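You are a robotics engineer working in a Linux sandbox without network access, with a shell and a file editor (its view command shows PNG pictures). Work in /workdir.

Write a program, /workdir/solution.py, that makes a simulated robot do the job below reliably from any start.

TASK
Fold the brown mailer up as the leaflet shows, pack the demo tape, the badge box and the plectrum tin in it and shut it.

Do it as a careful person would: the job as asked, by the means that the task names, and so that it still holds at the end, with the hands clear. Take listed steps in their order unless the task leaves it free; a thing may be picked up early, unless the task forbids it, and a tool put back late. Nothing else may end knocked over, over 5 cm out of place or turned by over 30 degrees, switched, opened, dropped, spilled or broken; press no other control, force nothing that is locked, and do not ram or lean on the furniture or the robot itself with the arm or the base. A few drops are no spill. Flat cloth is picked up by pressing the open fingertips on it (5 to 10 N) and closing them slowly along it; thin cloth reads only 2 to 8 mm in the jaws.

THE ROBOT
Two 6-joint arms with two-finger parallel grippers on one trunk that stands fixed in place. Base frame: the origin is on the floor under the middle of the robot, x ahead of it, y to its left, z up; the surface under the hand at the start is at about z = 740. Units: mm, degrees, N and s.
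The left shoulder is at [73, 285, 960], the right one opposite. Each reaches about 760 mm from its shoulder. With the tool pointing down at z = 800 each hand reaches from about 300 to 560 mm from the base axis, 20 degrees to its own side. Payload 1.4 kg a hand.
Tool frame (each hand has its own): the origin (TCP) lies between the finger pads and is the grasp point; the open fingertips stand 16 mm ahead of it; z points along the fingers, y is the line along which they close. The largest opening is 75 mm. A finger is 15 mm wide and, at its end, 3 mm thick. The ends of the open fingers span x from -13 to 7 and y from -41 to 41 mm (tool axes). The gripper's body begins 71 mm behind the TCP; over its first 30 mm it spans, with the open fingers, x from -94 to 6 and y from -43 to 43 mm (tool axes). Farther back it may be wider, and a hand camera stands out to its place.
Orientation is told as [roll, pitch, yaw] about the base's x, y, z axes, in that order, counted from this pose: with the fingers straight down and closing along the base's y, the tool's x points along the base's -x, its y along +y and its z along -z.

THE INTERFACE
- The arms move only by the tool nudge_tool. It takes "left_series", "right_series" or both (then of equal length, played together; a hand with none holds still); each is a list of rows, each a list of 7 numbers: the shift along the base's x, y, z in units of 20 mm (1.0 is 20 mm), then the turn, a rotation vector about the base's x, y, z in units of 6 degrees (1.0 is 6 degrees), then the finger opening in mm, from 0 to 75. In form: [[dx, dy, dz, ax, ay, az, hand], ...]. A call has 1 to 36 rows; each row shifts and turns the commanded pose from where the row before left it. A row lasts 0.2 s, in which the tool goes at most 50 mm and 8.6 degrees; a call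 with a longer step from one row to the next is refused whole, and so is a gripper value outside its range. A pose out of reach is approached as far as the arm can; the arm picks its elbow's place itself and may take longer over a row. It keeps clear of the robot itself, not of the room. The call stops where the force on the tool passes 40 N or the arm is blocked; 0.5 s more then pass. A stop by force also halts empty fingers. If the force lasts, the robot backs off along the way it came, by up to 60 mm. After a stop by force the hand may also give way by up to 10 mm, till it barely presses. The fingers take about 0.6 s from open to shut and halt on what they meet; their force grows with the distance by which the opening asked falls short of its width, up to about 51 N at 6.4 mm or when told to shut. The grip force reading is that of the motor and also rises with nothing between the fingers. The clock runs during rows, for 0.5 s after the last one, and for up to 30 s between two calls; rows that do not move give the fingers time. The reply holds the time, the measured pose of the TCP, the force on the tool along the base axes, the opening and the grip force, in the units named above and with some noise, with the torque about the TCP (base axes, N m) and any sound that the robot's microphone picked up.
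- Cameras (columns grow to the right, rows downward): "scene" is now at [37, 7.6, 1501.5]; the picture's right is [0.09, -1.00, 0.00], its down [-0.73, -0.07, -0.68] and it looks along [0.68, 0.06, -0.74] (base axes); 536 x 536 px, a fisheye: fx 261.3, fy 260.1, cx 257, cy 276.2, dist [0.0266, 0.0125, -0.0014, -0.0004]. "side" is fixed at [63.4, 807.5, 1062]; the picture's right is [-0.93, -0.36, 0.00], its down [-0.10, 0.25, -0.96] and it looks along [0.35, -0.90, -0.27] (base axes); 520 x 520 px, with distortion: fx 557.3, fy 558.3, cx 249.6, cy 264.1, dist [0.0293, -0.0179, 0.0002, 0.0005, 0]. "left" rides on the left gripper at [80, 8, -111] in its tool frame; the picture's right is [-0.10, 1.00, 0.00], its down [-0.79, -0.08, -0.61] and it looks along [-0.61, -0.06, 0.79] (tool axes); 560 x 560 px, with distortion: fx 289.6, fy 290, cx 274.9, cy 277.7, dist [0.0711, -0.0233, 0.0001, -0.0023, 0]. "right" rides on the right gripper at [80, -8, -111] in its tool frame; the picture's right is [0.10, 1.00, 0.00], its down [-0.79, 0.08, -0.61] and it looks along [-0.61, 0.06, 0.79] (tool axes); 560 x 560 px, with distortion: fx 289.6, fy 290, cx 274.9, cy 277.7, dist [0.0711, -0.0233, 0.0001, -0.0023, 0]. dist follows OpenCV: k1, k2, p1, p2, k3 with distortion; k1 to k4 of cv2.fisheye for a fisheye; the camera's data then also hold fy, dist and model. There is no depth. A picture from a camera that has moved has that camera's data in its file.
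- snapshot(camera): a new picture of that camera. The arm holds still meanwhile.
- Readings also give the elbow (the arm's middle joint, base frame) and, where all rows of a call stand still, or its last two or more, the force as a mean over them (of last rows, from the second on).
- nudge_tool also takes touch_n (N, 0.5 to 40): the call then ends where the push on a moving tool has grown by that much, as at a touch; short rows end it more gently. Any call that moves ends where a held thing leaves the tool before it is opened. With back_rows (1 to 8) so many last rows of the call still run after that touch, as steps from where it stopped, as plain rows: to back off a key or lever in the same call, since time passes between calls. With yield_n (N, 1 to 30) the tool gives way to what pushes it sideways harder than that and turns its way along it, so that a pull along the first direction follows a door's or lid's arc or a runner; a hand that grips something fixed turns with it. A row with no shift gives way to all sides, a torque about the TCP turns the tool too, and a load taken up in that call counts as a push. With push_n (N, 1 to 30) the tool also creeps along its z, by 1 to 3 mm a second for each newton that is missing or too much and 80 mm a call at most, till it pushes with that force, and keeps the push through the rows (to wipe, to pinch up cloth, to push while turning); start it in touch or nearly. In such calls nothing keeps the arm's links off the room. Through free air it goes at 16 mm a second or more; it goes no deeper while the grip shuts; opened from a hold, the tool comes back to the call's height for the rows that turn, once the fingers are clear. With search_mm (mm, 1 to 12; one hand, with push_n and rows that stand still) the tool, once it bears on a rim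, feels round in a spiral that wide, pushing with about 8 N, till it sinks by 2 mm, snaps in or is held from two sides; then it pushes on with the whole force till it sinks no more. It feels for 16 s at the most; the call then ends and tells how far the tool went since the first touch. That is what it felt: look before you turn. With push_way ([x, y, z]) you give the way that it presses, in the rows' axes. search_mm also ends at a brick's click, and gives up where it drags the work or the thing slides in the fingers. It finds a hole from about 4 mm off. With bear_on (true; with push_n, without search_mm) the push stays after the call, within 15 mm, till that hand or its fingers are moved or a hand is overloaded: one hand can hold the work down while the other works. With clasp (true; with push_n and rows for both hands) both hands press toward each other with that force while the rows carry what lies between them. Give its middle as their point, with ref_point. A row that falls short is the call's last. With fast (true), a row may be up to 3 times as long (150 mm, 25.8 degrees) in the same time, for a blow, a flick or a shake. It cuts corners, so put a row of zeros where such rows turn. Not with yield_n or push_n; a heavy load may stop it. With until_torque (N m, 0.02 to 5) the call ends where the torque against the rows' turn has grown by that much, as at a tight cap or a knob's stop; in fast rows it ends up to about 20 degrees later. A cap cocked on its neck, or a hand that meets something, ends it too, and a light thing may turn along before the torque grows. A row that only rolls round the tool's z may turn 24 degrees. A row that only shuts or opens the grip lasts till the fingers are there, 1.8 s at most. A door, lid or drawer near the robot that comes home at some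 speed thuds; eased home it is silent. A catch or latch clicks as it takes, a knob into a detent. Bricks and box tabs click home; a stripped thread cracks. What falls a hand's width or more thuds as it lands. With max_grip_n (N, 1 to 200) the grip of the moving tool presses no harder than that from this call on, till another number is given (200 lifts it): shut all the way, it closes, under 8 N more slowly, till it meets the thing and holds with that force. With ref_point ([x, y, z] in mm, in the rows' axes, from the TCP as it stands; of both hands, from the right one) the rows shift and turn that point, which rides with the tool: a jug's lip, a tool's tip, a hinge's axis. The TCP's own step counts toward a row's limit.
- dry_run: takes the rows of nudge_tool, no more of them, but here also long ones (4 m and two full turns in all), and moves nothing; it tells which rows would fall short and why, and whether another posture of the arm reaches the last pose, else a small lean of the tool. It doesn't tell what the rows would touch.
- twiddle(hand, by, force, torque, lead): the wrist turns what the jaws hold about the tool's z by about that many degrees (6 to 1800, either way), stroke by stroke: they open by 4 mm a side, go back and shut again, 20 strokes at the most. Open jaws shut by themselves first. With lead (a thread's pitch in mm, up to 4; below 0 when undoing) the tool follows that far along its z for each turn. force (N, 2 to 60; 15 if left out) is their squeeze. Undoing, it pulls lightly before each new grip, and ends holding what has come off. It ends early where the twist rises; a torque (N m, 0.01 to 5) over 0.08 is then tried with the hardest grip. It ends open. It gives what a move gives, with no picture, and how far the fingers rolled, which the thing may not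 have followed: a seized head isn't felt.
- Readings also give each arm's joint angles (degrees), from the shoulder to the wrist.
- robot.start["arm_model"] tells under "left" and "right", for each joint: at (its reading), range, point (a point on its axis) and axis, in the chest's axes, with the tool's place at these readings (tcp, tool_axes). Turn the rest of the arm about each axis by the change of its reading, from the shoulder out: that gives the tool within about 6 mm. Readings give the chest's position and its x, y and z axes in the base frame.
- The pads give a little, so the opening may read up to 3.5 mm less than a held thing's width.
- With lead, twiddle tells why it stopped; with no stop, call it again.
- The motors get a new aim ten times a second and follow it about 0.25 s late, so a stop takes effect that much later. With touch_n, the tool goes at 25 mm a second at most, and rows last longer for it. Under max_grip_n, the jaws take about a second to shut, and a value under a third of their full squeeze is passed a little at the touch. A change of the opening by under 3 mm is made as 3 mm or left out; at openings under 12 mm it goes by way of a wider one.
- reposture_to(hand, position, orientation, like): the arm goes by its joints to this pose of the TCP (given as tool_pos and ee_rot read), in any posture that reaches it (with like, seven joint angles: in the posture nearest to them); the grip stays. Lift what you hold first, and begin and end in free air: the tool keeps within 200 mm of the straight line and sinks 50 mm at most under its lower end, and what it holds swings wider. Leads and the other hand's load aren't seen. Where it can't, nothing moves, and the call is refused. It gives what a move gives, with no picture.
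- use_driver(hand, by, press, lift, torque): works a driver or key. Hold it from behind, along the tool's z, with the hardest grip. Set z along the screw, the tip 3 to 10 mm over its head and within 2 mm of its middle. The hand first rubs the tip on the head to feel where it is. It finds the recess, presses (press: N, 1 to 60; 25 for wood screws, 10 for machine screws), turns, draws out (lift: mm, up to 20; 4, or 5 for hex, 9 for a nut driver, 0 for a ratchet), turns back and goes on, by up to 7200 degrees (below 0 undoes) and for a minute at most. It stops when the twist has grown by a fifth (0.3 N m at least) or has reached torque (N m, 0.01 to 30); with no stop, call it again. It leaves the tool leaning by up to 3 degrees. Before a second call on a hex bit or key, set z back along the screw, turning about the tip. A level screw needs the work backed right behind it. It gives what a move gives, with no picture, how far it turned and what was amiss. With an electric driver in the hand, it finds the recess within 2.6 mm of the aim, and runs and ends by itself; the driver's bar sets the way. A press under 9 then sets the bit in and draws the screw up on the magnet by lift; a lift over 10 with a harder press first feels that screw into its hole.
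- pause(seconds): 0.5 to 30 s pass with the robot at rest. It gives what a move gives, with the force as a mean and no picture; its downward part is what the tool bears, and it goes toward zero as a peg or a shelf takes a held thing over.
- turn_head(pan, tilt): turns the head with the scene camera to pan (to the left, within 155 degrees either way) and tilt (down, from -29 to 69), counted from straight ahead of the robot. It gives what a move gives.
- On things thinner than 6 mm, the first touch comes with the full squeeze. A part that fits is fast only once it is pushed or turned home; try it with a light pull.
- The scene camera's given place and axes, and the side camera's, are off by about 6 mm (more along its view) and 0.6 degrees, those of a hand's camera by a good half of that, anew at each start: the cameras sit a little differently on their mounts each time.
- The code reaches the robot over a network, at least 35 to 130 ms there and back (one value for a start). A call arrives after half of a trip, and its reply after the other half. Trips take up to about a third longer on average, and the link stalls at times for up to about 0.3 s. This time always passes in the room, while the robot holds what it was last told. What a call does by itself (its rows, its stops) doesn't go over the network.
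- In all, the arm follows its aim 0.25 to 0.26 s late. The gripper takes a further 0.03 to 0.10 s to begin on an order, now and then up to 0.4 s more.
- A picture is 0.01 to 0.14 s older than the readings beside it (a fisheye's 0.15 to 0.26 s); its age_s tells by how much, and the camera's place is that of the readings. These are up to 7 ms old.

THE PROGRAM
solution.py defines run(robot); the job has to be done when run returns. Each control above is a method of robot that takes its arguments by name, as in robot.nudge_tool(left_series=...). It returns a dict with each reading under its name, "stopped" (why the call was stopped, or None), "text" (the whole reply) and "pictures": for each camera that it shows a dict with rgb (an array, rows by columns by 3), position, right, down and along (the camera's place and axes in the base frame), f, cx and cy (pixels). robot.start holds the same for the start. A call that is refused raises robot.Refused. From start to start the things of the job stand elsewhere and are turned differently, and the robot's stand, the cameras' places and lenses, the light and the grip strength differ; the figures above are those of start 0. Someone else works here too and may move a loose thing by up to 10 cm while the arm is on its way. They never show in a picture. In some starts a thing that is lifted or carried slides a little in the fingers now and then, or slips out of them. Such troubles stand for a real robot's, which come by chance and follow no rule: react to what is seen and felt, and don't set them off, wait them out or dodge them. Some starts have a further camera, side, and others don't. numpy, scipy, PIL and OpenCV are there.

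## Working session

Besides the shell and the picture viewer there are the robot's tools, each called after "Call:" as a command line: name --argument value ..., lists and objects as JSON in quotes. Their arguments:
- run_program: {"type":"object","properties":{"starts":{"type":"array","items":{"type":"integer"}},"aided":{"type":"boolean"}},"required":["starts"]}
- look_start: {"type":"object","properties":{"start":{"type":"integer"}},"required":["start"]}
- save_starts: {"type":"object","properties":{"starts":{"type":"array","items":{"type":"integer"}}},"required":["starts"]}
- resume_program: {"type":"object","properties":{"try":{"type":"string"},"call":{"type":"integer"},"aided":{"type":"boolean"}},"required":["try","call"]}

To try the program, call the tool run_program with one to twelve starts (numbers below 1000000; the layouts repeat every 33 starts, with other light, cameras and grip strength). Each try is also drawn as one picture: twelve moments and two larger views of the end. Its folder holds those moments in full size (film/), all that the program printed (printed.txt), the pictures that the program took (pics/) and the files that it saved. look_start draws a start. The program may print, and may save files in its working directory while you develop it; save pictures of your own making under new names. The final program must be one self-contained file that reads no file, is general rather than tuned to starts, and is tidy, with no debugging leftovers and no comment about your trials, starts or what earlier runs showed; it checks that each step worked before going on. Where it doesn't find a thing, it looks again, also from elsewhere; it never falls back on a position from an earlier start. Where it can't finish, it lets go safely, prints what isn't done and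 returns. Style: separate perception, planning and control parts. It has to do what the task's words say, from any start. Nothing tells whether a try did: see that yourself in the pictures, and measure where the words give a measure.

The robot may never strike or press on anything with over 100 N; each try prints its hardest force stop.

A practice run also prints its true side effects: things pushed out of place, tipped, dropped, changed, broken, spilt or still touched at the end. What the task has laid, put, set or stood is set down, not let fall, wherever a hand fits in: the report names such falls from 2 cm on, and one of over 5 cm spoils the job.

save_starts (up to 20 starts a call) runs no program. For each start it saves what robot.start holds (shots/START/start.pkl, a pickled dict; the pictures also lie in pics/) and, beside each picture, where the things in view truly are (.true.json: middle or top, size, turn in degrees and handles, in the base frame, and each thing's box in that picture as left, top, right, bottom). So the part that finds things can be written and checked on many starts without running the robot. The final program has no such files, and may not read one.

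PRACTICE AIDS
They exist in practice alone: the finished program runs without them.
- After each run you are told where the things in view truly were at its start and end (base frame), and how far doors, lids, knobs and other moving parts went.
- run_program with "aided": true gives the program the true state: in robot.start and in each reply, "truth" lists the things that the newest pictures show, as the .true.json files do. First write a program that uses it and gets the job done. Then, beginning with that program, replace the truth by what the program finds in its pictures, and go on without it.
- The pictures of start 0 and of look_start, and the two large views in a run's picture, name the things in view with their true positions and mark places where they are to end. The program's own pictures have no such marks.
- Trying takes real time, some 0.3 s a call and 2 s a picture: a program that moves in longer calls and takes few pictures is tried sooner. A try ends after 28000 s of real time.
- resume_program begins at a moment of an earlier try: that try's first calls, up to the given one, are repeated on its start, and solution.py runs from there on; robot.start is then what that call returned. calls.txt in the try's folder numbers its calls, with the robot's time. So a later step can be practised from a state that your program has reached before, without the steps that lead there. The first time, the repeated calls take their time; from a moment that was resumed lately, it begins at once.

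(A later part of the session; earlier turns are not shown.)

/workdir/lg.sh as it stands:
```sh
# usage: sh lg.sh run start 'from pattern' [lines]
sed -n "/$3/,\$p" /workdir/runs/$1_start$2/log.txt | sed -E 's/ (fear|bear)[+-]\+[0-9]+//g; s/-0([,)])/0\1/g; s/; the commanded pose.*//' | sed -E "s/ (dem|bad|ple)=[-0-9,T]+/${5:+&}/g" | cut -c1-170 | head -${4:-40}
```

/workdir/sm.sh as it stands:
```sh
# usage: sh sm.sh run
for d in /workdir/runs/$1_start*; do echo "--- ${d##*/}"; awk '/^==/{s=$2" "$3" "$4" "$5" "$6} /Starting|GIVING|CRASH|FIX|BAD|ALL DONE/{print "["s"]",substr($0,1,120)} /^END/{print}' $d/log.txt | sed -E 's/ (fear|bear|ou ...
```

Call:
run_program --starts '[17,19,20,21,22,23,24,25]' --aided true

```text
start 17: the program ran to its end; ended at 993 s after 494 calls; force stops 1, the hardest at 40 N; side effects: none; picture: runs/095_start17/film.png
truly, at the start (base frame, mm): brown mailer middle [453.0, 12.0, 741.0], turned -163.0 degrees; demo tape middle [421.0, 356.0, 775.0], turned -58.0 degrees; brown mailer inside top [454.0, 8.0, 743.0], turned -163.0 degrees; badge box middle [322.0, -183.0, 749.0], turned 43.0 degrees; plectrum tin middle [550.0, -342.0, 748.0], turned -107.0 degrees; brown mailer right lid wing middle [407.0, -196.0, 741.0], turned to 0.0 degrees (shut 90.0, open 0.0); brown mailer right back ear middle [373.0, -109.0, 741.0], turned to 0.0 degrees (shut 90.0, open 0.0); brown mailer right front ear middle [318.0, 66.0, 741.0], turned to -0.0 degrees (shut 90.0, open 0.0); brown mailer right wall top middle [293.0, -38.0, 741.0], turned to 0.0 degrees (shut 90.0, open 0.0); brown mailer right inner wall middle [256.0, -50.0, 741.0], turned to 0.0 degrees (shut 90.0, open 0.0); brown mailer right outer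 wall middle [331.0, -26.0, 741.0], turned to -0.0 degrees (shut 90.0, open 0.0); brown mailer lid middle [508.0, -164.0, 741.0], turned to -0.0 degrees (shut 90.0, open 0.0); brown mailer front wall middle [425.0, 100.0, 741.0], turned to 0.0 degrees (shut 90.0, open 0.0); brown mailer back wall middle [481.0, -77.0, 741.0], turned to -0.0 degrees (shut 90.0, open 0.0); brown mailer tuck flap middle [535.0, -248.0, 741.0], turned to -0.0 degrees (shut 90.0, open 0.0); brown mailer left front ear middle [533.0, 133.0, 741.0], turned to -0.0 degrees (shut 90.0, open 0.0)
truly, at the end (base frame, mm): brown mailer middle [418.0, 0.0, 741.0], turned -90.0 degrees; demo tape middle [447.0, -1.0, 778.0], turned -90.0 degrees; brown mailer inside top [422.0, 0.0, 743.0], turned -90.0 degrees; badge box middle [401.0, -30.0, 752.0], turned 0.0 degrees; plectrum tin middle [405.0, 28.0, 751.0], turned 178.0 degrees; brown mailer right wall top middle [418.0, -88.0, 815.0], turned to 88.5 degrees (shut 90.0, open 0.0); brown mailer left wall top middle [419.0, 87.0, 814.0], turned to 93.3 degrees (shut 90.0, open 0.0)
truly, parts that move: brown mailer right lid wing turns from 90 (shut) to 0 (open) degrees: 0 at the start, -1.7 to 168.8 on the way, 97.2 at the end; brown mailer right back ear turns from 90 (shut) to 0 (open) degrees: 0 at the start, -23.4 to 152.4 on the way, 89.5 at the end; brown mailer right front ear turns from 90 (shut) to 0 (open) degrees: -0 at the start, -70.4 to 150.9 on the way, 89.5 at the end; brown mailer right wall top turns from 90 (shut) to 0 (open) degrees: 0 at the start, -0.4 to 98.7 on the way, 88.5 at the end; brown mailer right inner wall turns from 90 (shut) to 0 (open) degrees: 0 at the start, -0.1 to 109.8 on the way, 91 at the end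; brown mailer right outer wall turns from 90 (shut) to 0 (open) degrees: -0 at the start, -1.7 to 90.3 on the way, 89.6 at the end; brown mailer lid turns from 90 (shut) to 0 (open) degrees: -0 at the start, -88 to 89.1 on the way, 89 at the end; brown mailer front wall turns from 90 (shut) to 0 (open) degrees: 0 at the start, 0 to 159 on the way, 89.3 at the end

start 19: the program ran to its end; ended at 973 s after 516 calls; force stops 0; side effects: none; picture: runs/095_start19/film.png
truly, at the start (base frame, mm): brown mailer middle [475.0, -191.0, 741.0], turned -32.0 degrees; demo tape middle [486.0, 314.0, 775.0], turned -103.0 degrees; brown mailer inside top [477.0, -187.0, 743.0], turned -32.0 degrees; badge box middle [400.0, -389.0, 749.0], turned 74.0 degrees; plectrum tin middle [659.0, -475.0, 748.0], turned 25.0 degrees; brown mailer left inner wall middle [299.0, -82.0, 741.0], turned to -0.0 degrees (shut 90.0, open 0.0); brown mailer left wall top middle [333.0, -103.0, 741.0], turned to -0.0 degrees (shut 90.0, open 0.0); brown mailer front wall middle [426.0, -270.0, 741.0], turned to 0.0 degrees (shut 90.0, open 0.0); brown mailer left outer wall middle [367.0, -124.0, 741.0], turned to -0.0 degrees (shut 90.0, open 0.0); brown mailer left front ear middle [331.0, -210.0, 741.0], turned to -0.0 degrees (shut 90.0, open 0.0); brown mailer left back ear middle [427.0, -54.0, 741.0], turned to 0.0 degrees (shut 90.0, open 0.0); brown mailer right front ear middle [523.0, -328.0, 741.0], turned to -0.0 degrees (shut 90.0, open 0.0); brown mailer left lid wing middle [481.0, 22.0, 741.0], turned to 0.0 degrees (shut 90.0, open 0.0); brown mailer back wall middle [524.0, -111.0, 741.0], turned to -0.0 degrees (shut 90.0, open 0.0);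 brown mailer right outer wall middle [584.0, -258.0, 741.0], turned to -0.0 degrees (shut 90.0, open 0.0); brown mailer lid middle [572.0, -34.0, 741.0], turned to -0.0 degrees (shut 90.0, open 0.0)
truly, at the end (base frame, mm): brown mailer middle [418.0, -5.0, 741.0], turned -90.0 degrees; demo tape middle [450.0, -8.0, 778.0], turned -90.0 degrees; brown mailer inside top [422.0, -5.0, 743.0], turned -90.0 degrees; badge box middle [402.0, -35.0, 752.0], turned 180.0 degrees; plectrum tin middle [401.0, 25.0, 751.0], turned 0.0 degrees; brown mailer left wall top middle [418.0, 83.0, 814.0], turned to 93.3 degrees (shut 90.0, open 0.0); brown mailer right wall top middle [418.0, -92.0, 815.0], turned to 88.7 degrees (shut 90.0, open 0.0)
truly, parts that move: brown mailer left inner wall turns from 90 (shut) to 0 (open) degrees: -0 at the start, -0.2 to 107.2 on the way, 86.2 at the end; brown mailer left wall top turns from 90 (shut) to 0 (open) degrees: -0 at the start, -0.4 to 99.5 on the way, 93.3 at the end; brown mailer front wall turns from 90 (shut) to 0 (open) degrees: 0 at the start, 0 to 159.6 on the way, 89.4 at the end; brown mailer left outer wall turns from 90 (shut) to 0 (open) degrees: -0 at the start, -1.1 to 90.4 on the way, 89.6 at the end; brown mailer left front ear turns from 90 (shut) to 0 (open) degrees: -0 at the start, -72.6 to 152.9 on the way, 89.5 at the end; brown mailer left back ear turns from 90 (shut) to 0 (open) degrees: 0 at the start, -26.2 to 151.9 on the way, 89.5 at the end; brown mailer right front ear turns from 90 (shut) to 0 (open) degrees: -0 at the start, -72.6 to 153 on the way, 89.5 at the end; brown mailer left lid wing turns from 90 (shut) to 0 (open) degrees: 0 at the start, -2 to 172 on the way, 99.5 at the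 end

start 20: the program ran to its end; ended at 951 s after 467 calls; force stops 0; side effects: none; picture: runs/095_start20/film.png
truly, at the start (base frame, mm): brown mailer middle [483.0, -103.0, 741.0], turned 92.0 degrees; demo tape middle [487.0, 357.0, 775.0], turned -109.0 degrees; brown mailer inside top [479.0, -103.0, 743.0], turned 92.0 degrees; badge box middle [274.0, -334.0, 749.0], turned -122.0 degrees; plectrum tin middle [373.0, -411.0, 748.0], turned -139.0 degrees; brown mailer right lid wing middle [295.0, -4.0, 741.0], turned to 0.0 degrees (shut 90.0, open 0.0); brown mailer left lid wing middle [303.0, -217.0, 741.0], turned to 0.0 degrees (shut 90.0, open 0.0); brown mailer right back ear middle [387.0, 6.0, 741.0], turned to 0.0 degrees (shut 90.0, open 0.0); brown mailer left back ear middle [396.0, -219.0, 741.0], turned to 0.0 degrees (shut 90.0, open 0.0); brown mailer lid middle [298.0, -110.0, 741.0], turned to -0.0 degrees (shut 90.0, open 0.0); brown mailer tuck flap middle [211.0, -114.0, 741.0], turned to -0.0 degrees (shut 90.0, open 0.0); brown mailer back wall middle [390.0, -107.0, 741.0], turned to -0.0 degrees (shut 90.0, open 0.0); brown mailer left wall top middle [489.0, -270.0, 741.0], turned to 0.0 degrees (shut 90.0, open 0.0); brown mailer left outer wall middle [488.0, -230.0, 741.0], turned to -0.0 degrees (shut 90.0, open 0.0); brown mailer right wall top middle [476.0, 64.0, 741.0], turned to 0.0 degrees (shut 90.0, open 0.0); brown mailer right outer wall middle [478.0, 24.0, 741.0], turned to -0.0 degrees (shut 90.0, open 0.0)
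truly, at the end (base frame, mm): brown mailer middle [423.0, -2.0, 741.0], turned -90.0 degrees; demo tape middle [453.0, 2.0, 778.0], turned -89.0 degrees; brown mailer inside top [427.0, -2.0, 743.0], turned -90.0 degrees; badge box middle [406.0, -34.0, 752.0], turned -180.0 degrees; plectrum tin middle [409.0, 25.0, 751.0], turned -179.0 degrees; brown mailer left wall top middle [422.0, 86.0, 815.0], turned to 89.2 degrees (shut 90.0, open 0.0); brown mailer right wall top middle [423.0, -89.0, 815.0], turned to 88.8 degrees (shut 90.0, open 0.0)
truly, parts that move: brown mailer right lid wing turns from 90 (shut) to 0 (open) degrees: 0 at the start, -1.5 to 167.3 on the way, 96.7 at the end; brown mailer left lid wing turns from 90 (shut) to 0 (open) degrees: 0 at the start, -1.8 to 158.9 on the way, 91.1 at the end; brown mailer right back ear turns from 90 (shut) to 0 (open) degrees: 0 at the start, -23.2 to 152 on the way, 89.5 at the end; brown mailer left back ear turns from 90 (shut) to 0 (open) degrees: 0 at the start, -8.3 to 152.2 on the way, 89.7 at the end; brown mailer lid turns from 90 (shut) to 0 (open) degrees: -0 at the start, -90.4 to 89.2 on the way, 88.9 at the end; brown mailer tuck flap turns from 90 (shut) to 0 (open) degrees: -0 at the start, -1.2 to 114 on the way, 90.8 at the end; brown mailer back wall turns from 90 (shut) to 0 (open) degrees: -0 at the start, -0 to 146.5 on the way, 91 at the end; brown mailer left wall top turns from 90 (shut) to 0 (open) degrees: 0 at the start, -0.4 to 99.3 on the way, 89.2 at the end

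start 21: the program ran to its end; ended at 903 s after 474 calls; force stops 1, the hardest at 40 N; side effects: none; picture: runs/095_start21/film.png
truly, at the start (base frame, mm): brown mailer middle [340.0, 2.0, 741.0], turned -103.0 degrees; demo tape middle [452.0, 256.0, 775.0], turned -68.0 degrees; brown mailer inside top [344.0, 1.0, 743.0], turned -103.0 degrees; badge box middle [449.0, -215.0, 749.0], turned -70.0 degrees; plectrum tin middle [525.0, -346.0, 748.0], turned -16.0 degrees; brown mailer left outer wall middle [369.0, 126.0, 741.0], turned to -0.0 degrees (shut 90.0, open 0.0); brown mailer left front ear middle [276.0, 132.0, 741.0], turned to -0.0 degrees (shut 90.0, open 0.0); brown mailer left wall top middle [378.0, 165.0, 741.0], turned to 0.0 degrees (shut 90.0, open 0.0); brown mailer front wall middle [250.0, 23.0, 741.0], turned to -0.0 degrees (shut 90.0, open 0.0); brown mailer right inner wall middle [294.0, -199.0, 741.0], turned to 0.0 degrees (shut 90.0, open 0.0); brown mailer left inner wall middle [387.0, 203.0, 741.0], turned to 0.0 degrees (shut 90.0, open 0.0); brown mailer right wall top middle [303.0, -161.0, 741.0], turned to 0.0 degrees (shut 90.0, open 0.0); brown mailer left back ear middle [455.0, 91.0, 741.0], turned to 0.0 degrees (shut 90.0, open 0.0); brown mailer right outer wall middle [312.0, -122.0, 741.0], turned to -0.0 degrees (shut 90.0, open 0.0); brown mailer right back ear middle [404.0, -128.0, 741.0], turned to 0.0 degrees (shut 90.0, open 0.0); brown mailer back wall middle [431.0, -19.0, 741.0], turned to -0.0 degrees (shut 90.0, open 0.0)
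truly, at the end (base frame, mm): brown mailer middle [428.0, 3.0, 741.0], turned -90.0 degrees; demo tape middle [457.0, 1.0, 778.0], turned -90.0 degrees; brown mailer inside top [432.0, 3.0, 743.0], turned -90.0 degrees; badge box middle [413.0, -24.0, 752.0], turned 1.0 degrees; plectrum tin middle [412.0, 33.0, 751.0], turned 0.0 degrees; brown mailer left wall top middle [428.0, 91.0, 815.0], turned to 86.2 degrees (shut 90.0, open 0.0); brown mailer right wall top middle [428.0, -85.0, 815.0], turned to 88.7 degrees (shut 90.0, open 0.0)
truly, parts that move: brown mailer left outer wall turns from 90 (shut) to 0 (open) degrees: -0 at the start, -0 to 90.3 on the way, 89.6 at the end; brown mailer left front ear turns from 90 (shut) to 0 (open) degrees: -0 at the start, -61.3 to 152.3 on the way, 89.5 at the end; brown mailer left wall top turns from 90 (shut) to 0 (open) degrees: 0 at the start, -0.4 to 99.5 on the way, 86.2 at the end; brown mailer front wall turns from 90 (shut) to 0 (open) degrees: -0 at the start, -0 to 156.2 on the way, 89.3 at the end; brown mailer right inner wall turns from 90 (shut) to 0 (open) degrees: 0 at the start, -0.2 to 109.2 on the way, 90.7 at the end; brown mailer left inner wall turns from 90 (shut) to 0 (open) degrees: 0 at the start, 0 to 111.2 on the way, 93.2 at the end; brown mailer right wall top turns from 90 (shut) to 0 (open) degrees: 0 at the start, -0.4 to 99.4 on the way, 88.7 at the end; brown mailer left back ear turns from 90 (shut) to 0 (open) degrees: 0 at the start, -8.7 to 151.4 on the way, 89.5 at the end

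start 22: the program ran to its end; ended at 438 s after 228 calls; force stops 0; side effects: none; picture: runs/095_start22/film.png
truly, at the start (base frame, mm): brown mailer middle [387.0, -36.0, 741.0], turned -126.0 degrees; demo tape middle [404.0, 284.0, 775.0], turned -107.0 degrees; brown mailer inside top [390.0, -39.0, 743.0], turned -126.0 degrees; badge box middle [303.0, -313.0, 749.0], turned -133.0 degrees; plectrum tin middle [455.0, -330.0, 748.0], turned 22.0 degrees; brown mailer right inner wall middle [265.0, -203.0, 741.0], turned to 0.0 degrees (shut 90.0, open 0.0); brown mailer right wall top middle [288.0, -171.0, 741.0], turned to 0.0 degrees (shut 90.0, open 0.0); brown mailer right back ear middle [394.0, -181.0, 741.0], turned to 0.0 degrees (shut 90.0, open 0.0); brown mailer right outer wall middle [311.0, -139.0, 741.0], turned to -0.0 degrees (shut 90.0, open 0.0); brown mailer right lid wing middle [472.0, -231.0, 741.0], turned to 0.0 degrees (shut 90.0, open 0.0); brown mailer right front ear middle [246.0, -73.0, 741.0], turned to -0.0 degrees (shut 90.0, open 0.0); brown mailer back wall middle [462.0, -91.0, 741.0], turned to -0.0 degrees (shut 90.0, open 0.0); brown mailer lid middle [536.0, -145.0, 741.0], turned to -0.0 degrees (shut 90.0, open 0.0); brown mailer front wall middle [312.0, 18.0, 741.0], turned to -0.0 degrees (shut 90.0, open 0.0); brown mailer tuck flap middle [606.0, -197.0, 741.0], turned to -0.0 degrees (shut 90.0, open 0.0); brown mailer left back ear middle [527.0, 1.0, 741.0], turned to 0.0 degrees (shut 90.0, open 0.0)
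truly, at the end (base frame, mm): brown mailer middle [355.0, 3.0, 741.0], turned -90.0 degrees; demo tape middle [413.0, 472.0, 775.0], turned -45.0 degrees; brown mailer inside top [359.0, 3.0, 743.0], turned -90.0 degrees; badge box middle [344.0, -467.0, 749.0], turned 180.0 degrees; plectrum tin middle [452.0, -468.0, 748.0], turned 0.0 degrees; brown mailer left inner wall middle [357.0, 209.0, 742.0], turned to 0.3 degrees (shut 90.0, open 0.0); brown mailer right inner wall middle [353.0, -204.0, 742.0], turned to 0.5 degrees (shut 90.0, open 0.0); brown mailer left wall top middle [356.0, 170.0, 742.0], turned to -0.3 degrees (shut 90.0, open 0.0); brown mailer right wall top middle [354.0, -165.0, 742.0], turned to -0.2 degrees (shut 90.0, open 0.0); brown mailer left front ear middle [286.0, 112.0, 776.0], turned to -29.7 degrees (shut 90.0, open 0.0)
truly, parts that move: brown mailer right inner wall turns from 90 (shut) to 0 (open) degrees: 0 at the start, 0 to 0.6 on the way, 0.5 at the end; brown mailer right wall top turns from 90 (shut) to 0 (open) degrees: 0 at the start, -0.4 to 0 on the way, -0.2 at the end; brown mailer right back ear turns from 90 (shut) to 0 (open) degrees: 0 at the start, 0 to 150.5 on the way, 86.1 at the end; brown mailer right outer wall turns from 90 (shut) to 0 (open) degrees: -0 at the start, -0.5 to 0.7 on the way, 0 at the end; brown mailer right lid wing turns from 90 (shut) to 0 (open) degrees: 0 at the start, -1.1 to 4.3 on the way, -1.1 at the end; brown mailer right front ear turns from 90 (shut) to 0 (open) degrees: -0 at the start, -72.9 to 153.2 on the way, 87.9 at the end; brown mailer back wall turns from 90 (shut) to 0 (open) degrees: -0 at the start, -0 to 126.3 on the way, 62.2 at the end; brown mailer lid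 turns from 90 (shut) to 0 (open) degrees: -0 at the start, -78.7 to 6 on the way, -42.2 at the end

start 23: the program ran to its end; ended at 882 s after 454 calls; force stops 0; side effects: none; picture: runs/095_start23/film.png
truly, at the start (base frame, mm): brown mailer middle [392.0, 71.0, 741.0], turned -122.0 degrees; demo tape middle [460.0, 353.0, 775.0], turned -105.0 degrees; brown mailer inside top [395.0, 69.0, 743.0], turned -122.0 degrees; badge box middle [294.0, -349.0, 749.0], turned -82.0 degrees; plectrum tin middle [237.0, -252.0, 748.0], turned -140.0 degrees; brown mailer front wall middle [313.0, 120.0, 741.0], turned to 0.0 degrees (shut 90.0, open 0.0); brown mailer right front ear middle [254.0, 24.0, 741.0], turned to -0.0 degrees (shut 90.0, open 0.0); brown mailer left front ear middle [374.0, 215.0, 741.0], turned to -0.0 degrees (shut 90.0, open 0.0); brown mailer right outer wall middle [324.0, -37.0, 741.0], turned to -0.0 degrees (shut 90.0, open 0.0); brown mailer right inner wall middle [282.0, -104.0, 741.0], turned to 0.0 degrees (shut 90.0, open 0.0); brown mailer right wall top middle [303.0, -71.0, 741.0], turned to 0.0 degrees (shut 90.0, open 0.0); brown mailer left outer wall middle [459.0, 179.0, 741.0], turned to -0.0 degrees (shut 90.0, open 0.0); brown mailer back wall middle [471.0, 22.0, 741.0], turned to -0.0 degrees (shut 90.0, open 0.0); brown mailer right back ear middle [410.0, -73.0, 741.0], turned to 0.0 degrees (shut 90.0, open 0.0); brown mailer left wall top middle [480.0, 213.0, 741.0], turned to 0.0 degrees (shut 90.0, open 0.0); brown mailer left back ear middle [529.0, 118.0, 741.0], turned to 0.0 degrees (shut 90.0, open 0.0)
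truly, at the end (base frame, mm): brown mailer middle [421.0, 4.0, 741.0], turned -89.0 degrees; demo tape middle [450.0, 5.0, 778.0], turned -89.0 degrees; brown mailer inside top [425.0, 4.0, 743.0], turned -89.0 degrees; badge box middle [408.0, -28.0, 752.0], turned 1.0 degrees; plectrum tin middle [405.0, 31.0, 751.0], turned -179.0 degrees; brown mailer right wall top middle [422.0, -84.0, 815.0], turned to 86.4 degrees (shut 90.0, open 0.0); brown mailer left wall top middle [420.0, 92.0, 814.0], turned to 91.3 degrees (shut 90.0, open 0.0)
truly, parts that move: brown mailer front wall turns from 90 (shut) to 0 (open) degrees: 0 at the start, 0 to 159.2 on the way, 89.3 at the end; brown mailer right front ear turns from 90 (shut) to 0 (open) degrees: -0 at the start, -71.3 to 152.2 on the way, 89.5 at the end; brown mailer left front ear turns from 90 (shut) to 0 (open) degrees: -0 at the start, -71.3 to 151.9 on the way, 89.5 at the end; brown mailer right outer wall turns from 90 (shut) to 0 (open) degrees: -0 at the start, -0.2 to 90.3 on the way, 89.6 at the end; brown mailer right inner wall turns from 90 (shut) to 0 (open) degrees: 0 at the start, 0 to 110.5 on the way, 93.1 at the end; brown mailer right wall top turns from 90 (shut) to 0 (open) degrees: 0 at the start, -0.4 to 99.5 on the way, 86.4 at the end; brown mailer left outer wall turns from 90 (shut) to 0 (open) degrees: -0 at the start, -0.2 to 90.3 on the way, 89.6 at the end; brown mailer back wall turns from 90 (shut) to 0 (open) degrees: -0 at the start, -0.1 to 147.8 on the way, 90.9 at the end

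start 24: the program ran to its end; ended at 946 s after 475 calls; force stops 0; side effects: none; picture: runs/095_start24/film.png
truly, at the start (base frame, mm): brown mailer middle [375.0, -11.0, 741.0], turned -93.0 degrees; demo tape middle [527.0, 198.0, 775.0], turned -108.0 degrees; brown mailer inside top [379.0, -11.0, 743.0], turned -93.0 degrees; badge box middle [365.0, -383.0, 749.0], turned 19.0 degrees; plectrum tin middle [608.0, -230.0, 748.0], turned 92.0 degrees; brown mailer left front ear middle [290.0, 107.0, 741.0], turned to -0.0 degrees (shut 90.0, open 0.0); brown mailer left outer wall middle [382.0, 116.0, 741.0], turned to -0.0 degrees (shut 90.0, open 0.0); brown mailer right inner wall middle [363.0, -217.0, 741.0], turned to 0.0 degrees (shut 90.0, open 0.0); brown mailer left wall top middle [385.0, 156.0, 741.0], turned to 0.0 degrees (shut 90.0, open 0.0); brown mailer front wall middle [282.0, -5.0, 741.0], turned to -0.0 degrees (shut 90.0, open 0.0); brown mailer right wall top middle [365.0, -178.0, 741.0], turned to 0.0 degrees (shut 90.0, open 0.0); brown mailer left inner wall middle [387.0, 195.0, 741.0], turned to 0.0 degrees (shut 90.0, open 0.0); brown mailer left back ear middle [473.0, 96.0, 741.0], turned to 0.0 degrees (shut 90.0, open 0.0); brown mailer right outer wall middle [368.0, -138.0, 741.0], turned to -0.0 degrees (shut 90.0, open 0.0); brown mailer back wall middle [468.0, -16.0, 741.0], turned to -0.0 degrees (shut 90.0, open 0.0); brown mailer right back ear middle [460.0, -129.0, 741.0], turned to 0.0 degrees (shut 90.0, open 0.0)
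truly, at the end (base frame, mm): brown mailer middle [420.0, 5.0, 741.0], turned -90.0 degrees; demo tape middle [449.0, 0.0, 778.0], turned -90.0 degrees; brown mailer inside top [424.0, 5.0, 743.0], turned -90.0 degrees; badge box middle [406.0, -27.0, 752.0], turned 0.0 degrees; plectrum tin middle [405.0, 33.0, 751.0], turned 0.0 degrees; brown mailer left wall top middle [419.0, 92.0, 814.0], turned to 91.2 degrees (shut 90.0, open 0.0); brown mailer right wall top middle [421.0, -83.0, 815.0], turned to 89.6 degrees (shut 90.0, open 0.0)
truly, parts that move: brown mailer left front ear turns from 90 (shut) to 0 (open) degrees: -0 at the start, -71 to 152.8 on the way, 89.5 at the end; brown mailer left outer wall turns from 90 (shut) to 0 (open) degrees: -0 at the start, -2.4 to 90.3 on the way, 89.6 at the end; brown mailer right inner wall turns from 90 (shut) to 0 (open) degrees: 0 at the start, -0.2 to 102.1 on the way, 89.8 at the end; brown mailer left wall top turns from 90 (shut) to 0 (open) degrees: 0 at the start, -0.6 to 98.8 on the way, 91.2 at the end; brown mailer front wall turns from 90 (shut) to 0 (open) degrees: -0 at the start, -0 to 159.1 on the way, 89.4 at the end; brown mailer right wall top turns from 90 (shut) to 0 (open) degrees: 0 at the start, -0.4 to 99.2 on the way, 89.6 at the end; brown mailer left inner wall turns from 90 (shut) to 0 (open) degrees: 0 at the start, 0 to 106.3 on the way, 88.2 at the end; brown mailer left back ear turns from 90 (shut) to 0 (open) degrees: 0 at the start, -11.2 to 151.2 on the way, 89.5 at the end

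start 25: the program ran to its end; ended at 888 s after 492 calls; force stops 0; side effects: none; picture: runs/095_start25/film.png
truly, at the start (base frame, mm): brown mailer middle [440.0, 27.0, 741.0], turned -48.0 degrees; demo tape middle [471.0, 370.0, 775.0], turned -91.0 degrees; brown mailer inside top [443.0, 29.0, 743.0], turned -48.0 degrees; badge box middle [550.0, -248.0, 749.0], turned -151.0 degrees; plectrum tin middle [439.0, -346.0, 748.0], turned 109.0 degrees; brown mailer left front ear middle [297.0, 50.0, 741.0], turned to -0.0 degrees (shut 90.0, open 0.0); brown mailer left outer wall middle [355.0, 122.0, 741.0], turned to -0.0 degrees (shut 90.0, open 0.0); brown mailer left wall top middle [329.0, 152.0, 741.0], turned to 0.0 degrees (shut 90.0, open 0.0); brown mailer left inner wall middle [303.0, 181.0, 741.0], turned to 0.0 degrees (shut 90.0, open 0.0); brown mailer front wall middle [371.0, -35.0, 741.0], turned to 0.0 degrees (shut 90.0, open 0.0); brown mailer left back ear middle [434.0, 172.0, 741.0], turned to 0.0 degrees (shut 90.0, open 0.0); brown mailer back wall middle [510.0, 89.0, 741.0], turned to -0.0 degrees (shut 90.0, open 0.0); brown mailer left lid wing middle [507.0, 229.0, 741.0], turned to 0.0 degrees (shut 90.0, open 0.0); brown mailer right front ear middle [446.0, -118.0, 741.0], turned to -0.0 degrees (shut 90.0, open 0.0); brown mailer right outer wall middle [525.0, -69.0, 741.0], turned to -0.0 degrees (shut 90.0, open 0.0); brown mailer lid middle [578.0, 149.0, 741.0], turned to -0.0 degrees (shut 90.0, open 0.0)
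truly, at the end (base frame, mm): brown mailer middle [409.0, -1.0, 741.0], turned -95.0 degrees; demo tape middle [431.0, -7.0, 778.0], turned -96.0 degrees; brown mailer inside top [413.0, -2.0, 743.0], turned -95.0 degrees; badge box middle [391.0, -29.0, 752.0], turned 174.0 degrees; plectrum tin middle [395.0, 29.0, 751.0], turned 174.0 degrees; brown mailer right lid wing middle [498.0, -117.0, 849.0], turned to -1.2 degrees (shut 90.0, open 0.0); brown mailer left wall top middle [417.0, 86.0, 815.0], turned to 88.9 degrees (shut 90.0, open 0.0); brown mailer right wall top middle [401.0, -89.0, 815.0], turned to 87.1 degrees (shut 90.0, open 0.0); brown mailer left lid wing middle [517.0, 95.0, 849.0], turned to -1.3 degrees (shut 90.0, open 0.0)
truly, parts that move: brown mailer left front ear turns from 90 (shut) to 0 (open) degrees: -0 at the start, -72.4 to 152.6 on the way, 89.5 at the end; brown mailer left outer wall turns from 90 (shut) to 0 (open) degrees: -0 at the start, -0.5 to 90.3 on the way, 89.6 at the end; brown mailer left wall top turns from 90 (shut) to 0 (open) degrees: 0 at the start, -0.5 to 99.5 on the way, 88.9 at the end; brown mailer left inner wall turns from 90 (shut) to 0 (open) degrees: 0 at the start, -0.1 to 105 on the way, 90.6 at the end; brown mailer front wall turns from 90 (shut) to 0 (open) degrees: 0 at the start, 0 to 159.6 on the way, 89 at the end; brown mailer left back ear turns from 90 (shut) to 0 (open) degrees: 0 at the start, -27.3 to 150.6 on the way, 89.5 at the end; brown mailer back wall turns from 90 (shut) to 0 (open) degrees: -0 at the start, -0.1 to 148 on the way, 89.5 at the end; brown mailer left lid wing turns from 90 (shut) to 0 (open) degrees: 0 at the start, -1.6 to 3.6 on the way, -1.3 at the end
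```

```bash
cd /workdir && sh sm.sh 095 | head -70
```

```text
--- 095_start17
[108 fold the front wall] Starting over: stopped in row 4 (left hand): the force on the tool passed its limit at 40 N (the readings are from after
[175 turn the right ears] Starting over: the right hand has no hold of the front ear.
[328 pack the plectrum tin] Starting over: there is no way to take the plectrum tin where it stands.
[467 shut the lid sim] ALL DONE
END front=89 back=91 lid=89 flap=91 top+=88 inner+=91 wing+=97 top-=93 inner-=86 wing-=89 @=418,0,-90 dem=447,-1,778,-90 bad=401,-30,752,0 ple=405,28,751,178 sim 992 real 1636
--- 095_start19
[489 shut the lid sim] ALL DONE
END front=89 back=91 lid=89 flap=90 top+=89 inner+=91 wing+=97 top-=93 inner-=86 wing-=100 @=418,-5,-90 dem=450,-8,778,-90 bad=402,-35,752,180 ple=401,25,751,0 sim 973 real 1616
--- 095_start20
[440 shut the lid sim] ALL DONE
END front=89 back=91 lid=89 flap=91 top+=89 inner+=91 wing+=97 top-=89 inner-=90 wing-=91 @=423,-2,-90 dem=453,2,778,-89 bad=406,-34,752,-180 ple=409,25,751,-179 sim 950 real 1618
--- 095_start21
[108 fold the front wall] Starting over: stopped in row 6 (left hand): the force on the tool passed its limit at 40 N (the readings are from after
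[447 shut the lid sim] ALL DONE
END front=89 back=90 lid=89 flap=91 top+=89 inner+=91 wing+=99 top-=86 inner-=93 wing-=99 @=428,3,-90 dem=457,1,778,-90 bad=413,-24,752,1 ple=412,33,751,0 sim 903 real 1497
--- 095_start22
[150 fold the back wall] Starting over: a pose is out of reach.
[172 turn the right ears] Starting over: a pose is out of reach.
[217 turn the left ears] Starting over: the left hand has no hold of the front ear.
[217 turn the left ears] GIVING UP turn the left ears in a pose is out of reach
END front=89 back=62 lid=-42 fear+=88 bear+=86 wing+=-1 fear-=-30 bear-=1 wing-=1 @=355,3,-90 dem=413,472,775,-45 bad=344,-467,749,180 ple=452,-468,748,0 sim 438 real 645
--- 095_start23
[427 shut the lid sim] ALL DONE
END front=89 back=91 lid=89 flap=91 top+=86 inner+=93 wing+=99 top-=91 inner-=88 wing-=99 @=421,4,-89 dem=450,5,778,-89 bad=408,-28,752,1 ple=405,31,751,-179 sim 882 real 1517
--- 095_start24
[448 shut the lid sim] ALL DONE
END front=89 back=90 lid=89 flap=90 top+=90 inner+=90 wing+=99 top-=91 inner-=88 wing-=89 @=420,5,-90 dem=449,0,778,-90 bad=406,-27,752,0 ple=405,33,751,0 sim 946 real 1537
--- 095_start25
[408 fold the left wing] Starting over: the left hand does not reach [551. 202. 885.].
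[408 fold the left wing] Starting over: the left hand does not reach [549. 202. 886.].
[408 fold the left wing] Starting over: the left hand does not reach [538. 206. 893.].
[408 fold the left wing] Starting over: it did not work in 3 attempts.
[408 fold the left wing] Starting over: the left hand does not reach [549. 204. 886.].
[408 fold the left wing] Starting over: a pose is out of reach.
[408 fold the left wing] Starting over: a pose is out of reach.
[408 fold the left wing] Starting over: it did not work in 3 attempts.
[408 fold the left wing] Starting over: a pose is out of reach.
[408 fold the left wing] Starting over: a pose is out of reach.
[408 fold the left wing] Starting over: a pose is out of reach.
[408 fold the left wing] Starting over: it did not work in 3 attempts.
[408 fold the left wing] GIVING UP fold the left wing it did not work in 3 attempts
END front=89 back=90 lid=-49 top+=87 inner+=92 wing+=-1 top-=89 inner-=91 wing-=-1 @=409,-1,-95 dem=431,-7,778,-96 bad=391,-29,752,174 ple=395,29,751,174 sim 888 real 1391
```

```bash
cd /workdir && sh lg.sh 095 22 'fold the back' 75
```

```text
== 150 fold the back wall sim 259 real 383
151 pinch l(30,-54,54) F(0,1,0) e(10,0,6) r(1,-1,2) w50.0  
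152 pinch l(31,-55,53) F(0,0,0) e(11,0,5) r(1,-2,2) w2.5 @=360,99,-175 
153 approach l(21,-55,79) F(2,-2,1) e(9,0,9) r(1,-1,2) w2.5 r(116,243,115) F(0,0,1) e(1,-2,0) r(0,0,0) w75.1 front=92 outer-=8 @=407,100,-156 T11 
154 scoop r(115,200,12) F(0,0,-1) e(1,-2,0) r(0,0,0) w75.1  
155 set_down l(33,-54,114) F(1,-1,-1) e(9,-2,6) r(1,-1,2) w50.2 front=91 back=1 wing+=1 @=406,103,-155 T6 
156 hold l(16,-20,6) F(-1,0,1) e(10,-4,5) r(1,-2,2) w0.0 outer-=0 
157 hold l(16,-23,1) F(0,0,18) e(11,-6,0) r(0,-2,2) w0.0 front=87 back=7 lid=4 wing+=4 @=405,103,-155 
159 GLANCE 113/231=0.49 0.2s d (1,1,0) back-7  
160 take r(119,155,97) F(0,1,-1) e(0,-2,2) r(-1,0,0) w2.0 back=41 lid=6 wing+=2 
161 fold r(118,141,110) F(1,4,-2) e(1,1,-1) r(0,0,0) w2.2 back=51 lid=-1 wing+=3 
162 fold r(119,122,121) F(5,8,2) e(3,6,-2) r(1,0,-1) w2.2 back=66 lid=-14 
163 fold r(119,94,124) F(5,5,6) e(4,1,1) r(0,-1,0) w2.2 back=92 lid=-42 @=405,104,-155 
164 fold r(119,72,117) F(2,3,5) e(5,-3,-2) r(0,-1,1) w2.0 back=112 lid=-64 wing+=2 bear-=1 
165 fold r(121,62,104) F(0,-1,11) e(7,0,-8) r(1,-1,1) w2.2 back=125 lid=-78 wing+=0 
166 lift_off l(15,-18,115) F(0,0,-1) e(10,-3,6) r(1,-2,2) w0.0 front=86 back=126 wing-=1 
167 attempt l(-23,-135,234) F(0,0,0) e(5,5,-5) r(-2,-1,0) w0.0 lid=-79 arm can: row 14 (row 14: joint 4 at its end (1 is at the shoulder); short by 9.0 mm and 3.0 degrees
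Starting over: a pose is out of reach.
168 back_out r(202,127,83) F(-1,-1,-1) e(49,26,-58) r(8,-14,-3) w27.2 back=62 lid=-45 wing+=1 @=404,107,-157 
169 pose_both l(-30,-136,238) F(2,0,0) e(-7,1,0) r(1,3,0) w0.0 r(215,331,180) F(1,-1,0) e(50,26,-59) r(8,-13,4) w27.2 top-=1 
172 SURVEY 653/750=0.87 0.2s d (0,0,-1) back+0 lid-0 bear+-8 bear--9  
== 172 turn the right ears in sim 302 real 450
173 drag r(276,431,361) F(0,0,0) e(2,-1,2) r(0,0,0) w27.2 inner-=1 
174 pinch l(-25,-59,52) F(0,-1,0) e(0,-1,4) r(0,1,0) w50.0  
175 pinch l(-24,-59,52) F(0,0,0) e(0,0,4) r(1,1,0) w2.5 @=404,107,-158 
176 track l(-24,-59,54) F(-1,1,0) e(1,-1,6) r(0,1,0) w2.5 back=59 lid=-44 @=381,55,-124 T1 
177 let_go l(-25,-61,112) F(1,0,-1) e(0,0,4) r(1,1,-1) w50.0 @=381,55,-124 
178 pose_both l(-157,-107,238) F(2,0,-1) e(-7,5,-1) r(2,2,0) w50.0 r(248,154,237) F(0,-1,0) e(0,-1,-2) r(0,0,0) w27.2  
181 SURVEY 712/837=0.85 0.2s d (-1,0,0) bear+-8 bear--9  
182 drag r(410,201,360) F(0,1,-1) e(1,-3,1) r(0,0,0) w27.2  
183 pinch l(-142,-107,234) F(1,-1,0) e(-166,-47,186) r(-28,-55,108) w50.0  e arm can: row 2 (row 2: joint 4 at its end (1 is at the shoulder); short by 5.0 mm and 3.0 deg
Starting over: a pose is out of reach.
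184 pose_both l(-153,-109,233) F(0,0,0) e(-4,4,-6) r(1,2,0) w50.0 r(248,158,243) F(0,-1,1) e(0,2,4) r(1,0,-1) w27.2  
187 SURVEY 717/838=0.86 0.2s d (-1,0,0) bear+-8 bear--9  
188 drag r(410,202,362) F(-1,0,2) e(1,-1,3) r(0,0,0) w27.2  
189 pinch l(24,-62,46) F(0,-1,1) e(1,-2,-2) r(0,1,-1) w50.0  
190 pinch l(24,-58,47) F(0,-1,0) e(1,-2,-1) r(0,0,0) w2.3 back=58 @=378,57,-124 
191 track l(26,-58,47) F(-2,0,0) e(1,-2,-1) r(0,1,0) w2.3 @=358,4,-90 
192 let_go l(25,-61,106) F(0,1,0) e(-1,-2,-2) r(0,1,0) w50.0  
193 pose_both l(-239,20,234) F(0,2,-1) e(-1,7,-5) r(2,1,0) w50.0 r(244,12,240) F(1,1,0) e(2,-1,1) r(0,0,0) w27.2  
196 SURVEY 683/818=0.83 0.2s d (0,0,0) bear+-8 bear--9  
197 attempt l(-199,-31,4) F(-1,1,0) e(1,-10,3) r(-2,-1,2) w0.0  
198 attempt l(-202,-30,1) F(0,0,14) e(-3,-9,-1) r(-2,0,2) w0.0 top-=0 inner-=0 
200 GLANCE 458/533=0.86 0.1s d (1,1,0) bear+-8 bear--9  
201 approach r(112,-82,51) F(0,0,0) e(1,-2,1) r(0,0,0) w40.1  
202 take r(123,-43,48) F(2,-1,1) e(6,-6,-1) r(-1,-1,0) w2.0 front=89 fear+=17 @=350,2,-92 
203 fold r(53,-37,48) F(-3,0,-1) e(-4,-3,-1) r(0,1,-1) w2.0 back=57 fear+=153 outer+=1 outer-=-2 top-=1 inner-=1 @=351,2,-91 T1 
205 ease r(82,-17,49) F(-2,1,-1) e(0,-1,-1) r(0,0,0) w2.0 fear+=97 outer-=-1 top-=0 @=351,2,-91 
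206 leave r(84,-18,120) F(0,0,-1) e(2,-2,1) r(0,0,0) w29.9 fear+=88 outer+=0 
207 approach r(117,96,44) F(1,0,1) e(2,-1,2) r(0,0,0) w40.0 back=49 wing+=-1 outer-=0 inner-=0 
208 take r(120,50,53) F(2,0,2) e(3,-2,5) r(0,0,0) w2.2 bear+=14 @=355,3,-90 
209 fold r(59,42,53) F(0,-2,1) e(3,-3,5) r(0,0,1) w2.0 back=90 lid=-42 bear+=150 
211 ease r(86,25,54) F(-1,0,1) e(3,-3,5) r(0,-1,0) w2.0 back=89 bear+=94 
212 leave r(85,26,120) F(0,0,-1) e(3,-2,2) r(0,0,0) w29.9 back=62 bear+=86 
213 lift_off l(-201,-25,113) F(0,0,-1) e(0,-7,4) r(-2,-1,2) w0.0  
217 SURVEY 795/900=0.88 0.2s d (0,0,-1) fear+-5 bear--9  
== 217 turn the left ears in sim 408 real 607
218 attempt r(202,-26,2) F(0,0,0) e(2,-4,0) r(0,0,0) w0.0  
219 attempt r(204,-26,0) F(-1,1,14) e(4,-4,-2) r(0,-1,0) w0.0  
221 GLANCE 509/565=0.90 0.1s d (0,-1,-1) bear--9  
222 approach l(-111,-89,67) F(-6,-3,14) e(2,-13,16) r(-2,-2,2) w39.6 front=85 fear-=-41 
223 take l(-111,-66,68) F(-3,-4,11) e(8,-18,19) r(-3,-5,1) w0.0 front=89 fear-=-32 
Starting over: the left hand has no hold of the front ear.
224 back_out l(-126,-57,113) F(0,0,-1) e(3,-10,5) r(0,-2,2) w0.0 inner+=1 fear-=-30 
225 back_out r(213,-30,61) F(0,0,-1) e(1,-2,1) r(0,0,0) w0.0 inner+=0 
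226 pose_both l(-235,11,232) F(1,-2,0) e(4,-6,-6) r(-3,1,1) w0.0 r(243,15,238) F(0,-1,0) e(2,-1,-1) r(0,0,0) w0.0  arm can: row 18 (row 18: joint 4 at its end (1 is at th
GIVING UP turn the left ears in a pose is out of reach
END front=89 back=62 lid=-42 fear+=88 bear+=86 wing+=-1 fear-=-30 bear-=1 wing-=1 @=355,3,-90 sim 438 real 645
```

```bash
cd /workdir && grep -E 'CAL|^==|lid=' runs/095_start25/log.txt | sed -E 's/ (dem|bad|ple)=[-0-9,T]+//g' | cut -c1-150 | head -60; sh lg.sh 095 25 'fold the left wing' 60
```

```text
== 0 find the mailer sim 0 real 0
59 CAL 5 [2.9 1.4 0. ] left [ 0.9  0.1 -0.1 -4.2  3.8 -1.3] [-12.   -3.5  -0.6] right [ 0.4  0.3 -0.1  4.9  0.9  0.8] [23.9  1.5 -2.5]
115 CAL 7 [3.2 1.  0. ] left [ 0.9  0.2 -0.2 -4.1  3.8 -1.2] [-12.5  -3.5  -0. ] right [ 0.3  0.2 -0.1  5.   0.9  0.6] [24.2  1.5 -2.8]
== 115 make room for it sim 162 real 246 edge 266
== 164 fold the front wall sim 246 real 353
== 201 fold the back wall sim 316 real 455
207 hold r(-7,-18,5) F(-0,-0,4) e(-1,0,3) r(0,0,-0) w0.0 back=6 lid=3 wing-=2 @=412,-100,-23 T1 
208 hold r(-11,-21,-1) F(1,2,19) e(-5,-3,-3) r(-1,1,-0) w0.0 front=90 back=7 lid=4 wing-=4 @=412,-100,-23 
211 take l(-116,158,95) F(-3,1,1) e(-3,-1,0) r(-1,1,-0) w2.0 back=40 lid=7 bear+=1 wing-=1 
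212 fold l(-117,144,108) F(-1,3,-2) e(-4,3,-3) r(-0,1,0) w2.0 back=50 lid=0 wing-=2 
213 fold l(-117,127,119) F(-4,7,2) e(-6,8,-4) r(1,1,1) w2.3 back=63 lid=-10 wing-=3 @=411,-100,-23 
214 fold l(-118,97,123) F(-4,6,6) e(-5,1,-0) r(-1,1,-0) w2.0 back=92 lid=-43 wing-=1 @=412,-102,-23 
215 fold l(-117,76,117) F(-3,4,5) e(-5,-3,-1) r(-0,1,-1) w2.0 back=110 lid=-62 
216 fold l(-115,67,106) F(-1,-1,10) e(-3,2,-7) r(1,0,-0) w2.3 back=124 lid=-77 wing-=-1 
218 attempt r(21,-142,235) F(-1,0,-0) e(1,0,-3) r(-0,0,0) w0.0 back=125 lid=-78 @=412,-102,-22 
219 overfold l(-114,66,93) F(-1,-1,7) e(-3,1,-6) r(1,0,-0) w2.3 back=131 lid=-92 
220 overfold l(-116,38,105) F(-1,0,8) e(-5,4,-3) r(0,1,0) w2.3 back=139 lid=-76 bear-=-4 wing-=0 
221 overfold l(-116,20,106) F(-6,2,18) e(-5,4,-0) r(1,1,-0) w2.0 back=143 lid=-68 bear-=-12 
223 ease l(-117,120,112) F(-0,-1,2) e(-1,1,-2) r(-0,0,-0) w2.0 back=84 lid=-48 bear-=-10 @=417,-102,-22 
== 228 turn the right ears in sim 367 real 547
241 track r(-27,-59,48) F(2,-2,0) e(0,-1,0) r(0,-0,0) w2.3 front=86 back=71 lid=-47 @=366,-4,-90 T1 
259 fold r(59,40,50) F(3,-1,0) e(1,0,2) r(0,-1,0) w2.0 lid=-46 bear+=152 
== 267 turn the left ears in sim 461 real 700
== 288 roll the left wall sim 515 real 796
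== 319 roll the right wall sim 573 real 902
== 341 pack the badge box sim 615 real 987
== 369 pack the plectrum tin sim 670 real 1065
== 388 pack the demo tape sim 707 real 1119
== 408 fold the left wing sim 750 real 1179
415 back_out r(89,-51,92) F(-0,1,-0) e(-2,0,-1) r(0,0,-0) w33.6 lid=-47 top+=89 inner+=91 @=417,1,-92 
426 back_out r(90,-48,91) F(-0,1,-1) e(-1,-2,-2) r(0,0,0) w33.6 lid=-48 top+=88 @=414,0,-93 
452 back_out r(89,-40,90) F(-1,1,-0) e(-2,-1,-3) r(1,-0,0) w33.6 lid=-49 top+=87 inner+=92 @=409,-1,-95 
END front=89 back=90 lid=-49 fear+=90 bear+=90 outer+=90 top+=87 inner+=92 wing+=-1 fear-=90 bear-=90 outer-=90 top-=89 inner-=91 wing-=-1 @=409,-1,-9
== 408 fold the left wing sim 750 real 1179
409 approach r(84,-14,54) F(1,-1,1) e(-1,-2,-2) r(0,0,0) w45.5  
410 take r(89,-13,53) F(0,0,1) e(-1,-2,-3) r(0,0,0) w8.7 inner+=90 @=415,1,-90 
411 hold r(90,-14,53) F(1,-2,1) e(-1,-2,-3) r(0,0,0) w8.7 @=421,3,-90 
412 hold r(87,-19,47) F(-2,2,10) e(-4,-8,-9) r(-1,0,1) w8.7  
414 GLANCE 443/460=0.96 0.1s d (1,-1,0)  
414 approach l(-238,-33,230) F(1,1,-1) e(-141,-174,130) r(-73,12,46) w26.7  
Starting over: the left hand does not reach [551. 202. 885.].
415 back_out r(89,-51,92) F(0,1,0) e(-2,0,-1) r(0,0,0) w33.6 lid=-47 top+=89 inner+=91 @=417,1,-92 
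416 pose_both l(-239,-38,230) F(1,-1,0) e(-2,10,-9) r(3,1,0) w26.7 r(241,-33,236) F(-1,0,0) e(-2,-1,-2) r(0,0,0) w33.6  
419 SURVEY 794/816=0.97 0.2s d (1,1,0) lid+2  
420 approach r(85,-14,52) F(1,0,1) e(-1,-3,-4) r(0,0,0) w44.7  
421 take r(89,-14,53) F(0,1,0) e(-1,-3,-3) r(0,0,0) w8.7 inner+=92 @=418,5,-92 
422 hold r(90,-13,53) F(0,0,0) e(-2,-2,-3) r(0,0,1) w8.7 @=421,3,-90 
423 hold r(87,-20,46) F(-2,-1,11) e(-3,-8,-10) r(-2,0,1) w8.7 @=421,2,-90 
425 GLANCE 443/460=0.96 0.1s d (1,-1,1)  
425 approach l(-239,-33,230) F(0,-1,1) e(-141,-173,130) r(-73,12,45) w26.7  
Starting over: the left hand does not reach [549. 202. 886.].
426 back_out r(90,-48,91) F(0,1,-1) e(-1,-2,-2) r(0,0,0) w33.6 lid=-48 top+=88 @=414,0,-93 
427 pose_both l(-239,-39,230) F(0,1,0) e(-3,11,-8) r(4,1,0) w26.7 r(240,-26,235) F(-1,-1,0) e(-3,-2,-4) r(0,0,0) w33.6  
430 SURVEY 792/813=0.97 0.2s d (1,1,0) lid+1  
431 approach r(83,-11,54) F(0,1,1) e(-3,0,-2) r(0,0,0) w44.7  
432 take r(89,-11,54) F(-2,1,1) e(-3,0,-2) r(0,0,0) w8.7 @=415,6,-93 
433 hold r(90,-12,53) F(0,-1,1) e(-4,-2,-3) r(0,0,0) w8.7 @=420,5,-90 
434 hold r(87,-17,48) F(-3,0,11) e(-6,-7,-8) r(-1,0,1) w8.7 @=420,4,-90 
436 GLANCE 447/461=0.97 0.1s d (1,-1,0)  
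436 approach l(-237,-32,230) F(0,0,0) e(-141,-173,130) r(-73,13,46) w26.7  
Starting over: the left hand does not reach [538. 206. 893.].
437 back_out r(93,-53,90) F(-1,1,-1) e(0,-1,-3) r(0,0,0) w33.6 back=90 @=417,3,-92 
438 pose_both l(-237,-38,230) F(1,1,-1) e(-2,11,-8) r(4,1,0) w26.7 r(243,-33,234) F(-2,-1,0) e(-2,-1,-5) r(0,0,0) w33.6  
441 SURVEY 794/813=0.98 0.3s d (0,1,0) lid+0  
Starting over: it did not work in 3 attempts.
442 pose_both l(-237,-38,230) F(1,0,-1) e(-2,11,-8) r(4,1,0) w26.7 r(243,-33,234) F(-1,0,0) e(-2,-1,-4) r(0,0,0) w33.6  
445 SURVEY 792/813=0.97 0.2s d (0,1,0) lid-0 wing-+1  
446 approach r(84,-12,52) F(0,-1,0) e(-2,-1,-4) r(0,0,0) w44.7  
447 take r(89,-13,52) F(0,1,1) e(-1,-1,-4) r(0,-1,0) w8.7 @=418,7,-92 
448 hold r(90,-12,52) F(-3,0,1) e(-3,-2,-4) r(0,0,0) w8.7 inner+=93 @=420,5,-90 
449 hold r(88,-18,46) F(-2,2,12) e(-6,-8,-10) r(-2,0,1) w8.7 
451 GLANCE 448/462=0.97 0.1s d (1,-2,0)  
451 approach l(-236,-32,230) F(-1,1,0) e(-139,-172,130) r(-74,12,46) w26.7  
Starting over: the left hand does not reach [549. 204. 886.].
452 back_out r(89,-40,90) F(-1,1,0) e(-2,-1,-3) r(1,0,0) w33.6 lid=-49 top+=87 inner+=92 @=409,-1,-95 
453 pose_both l(-239,-42,231) F(0,0,0) e(-3,11,-8) r(4,1,0) w26.7 r(239,-12,234) F(-2,-1,0) e(-3,-1,-5) r(0,0,0) w33.6 inner-=91 
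456 SURVEY 742/820=0.90 0.2s d (0,0,0) lid+4  
457 approach r(94,-58,101) F(0,0,1) e(7,-46,45) r(-3,-2,1) w44.7  s the arm can: row 21 (row 21: the arm would meet the robot's body; short by 8.0 mm and 4.0 degrees)
Starting over: a pose is out of reach.
458 back_out r(96,-104,138) F(0,1,-1) e(3,-2,-3) r(0,0,0) w69.6  
459 pose_both l(-240,-41,231) F(0,0,-1) e(-4,12,-7) r(4,1,0) w26.7 r(242,-12,233) F(-1,0,1) e(0,-1,-6) r(0,0,0) w69.6  
462 SURVEY 790/831=0.95 0.2s d (0,0,0) lid+0  
463 approach r(97,-58,105) F(1,1,0) e(10,-46,49) r(-2,-2,1) w44.7  s the arm can: row 21 (row 21: the arm would meet the robot's body; short by 7.0 mm and 3.0 degrees)
Starting over: a pose is out of reach.
464 pose_both l(-241,-38,233) F(0,-2,0) e(-4,15,-5) r(4,1,0) w26.7 r(243,-13,234) F(-1,-1,0) e(1,-2,-5) r(0,-1,0) w44.7  
467 SURVEY 793/825=0.96 0.2s d (0,0,0) lid+0  
Starting over: it did not work in 3 attempts.
468 pose_both l(-241,-38,233) F(0,-1,1) e(-5,15,-5) r(4,1,0) w26.7 r(242,-14,237) F(-1,-1,-1) e(0,-3,-2) r(0,0,0) w44.7  
471 SURVEY 778/816=0.95 0.2s d (1,0,0) lid+0 wing-+1  
472 approach r(96,-58,104) F(1,0,1) e(9,-46,48) r(-2,-2,1) w44.7  s the arm can: row 21 (row 21: the arm would meet the robot's body; short by 6.0 mm and 3.0 degrees)
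Starting over: a pose is out of reach.
473 pose_both l(-241,-39,233) F(0,-1,-1) e(-5,14,-5) r(4,1,0) w26.7 r(243,-11,234) F(-1,0,1) e(1,0,-4) r(0,0,0) w44.7  
476 SURVEY 780/819=0.95 0.2s d (1,0,0) lid+0  
```

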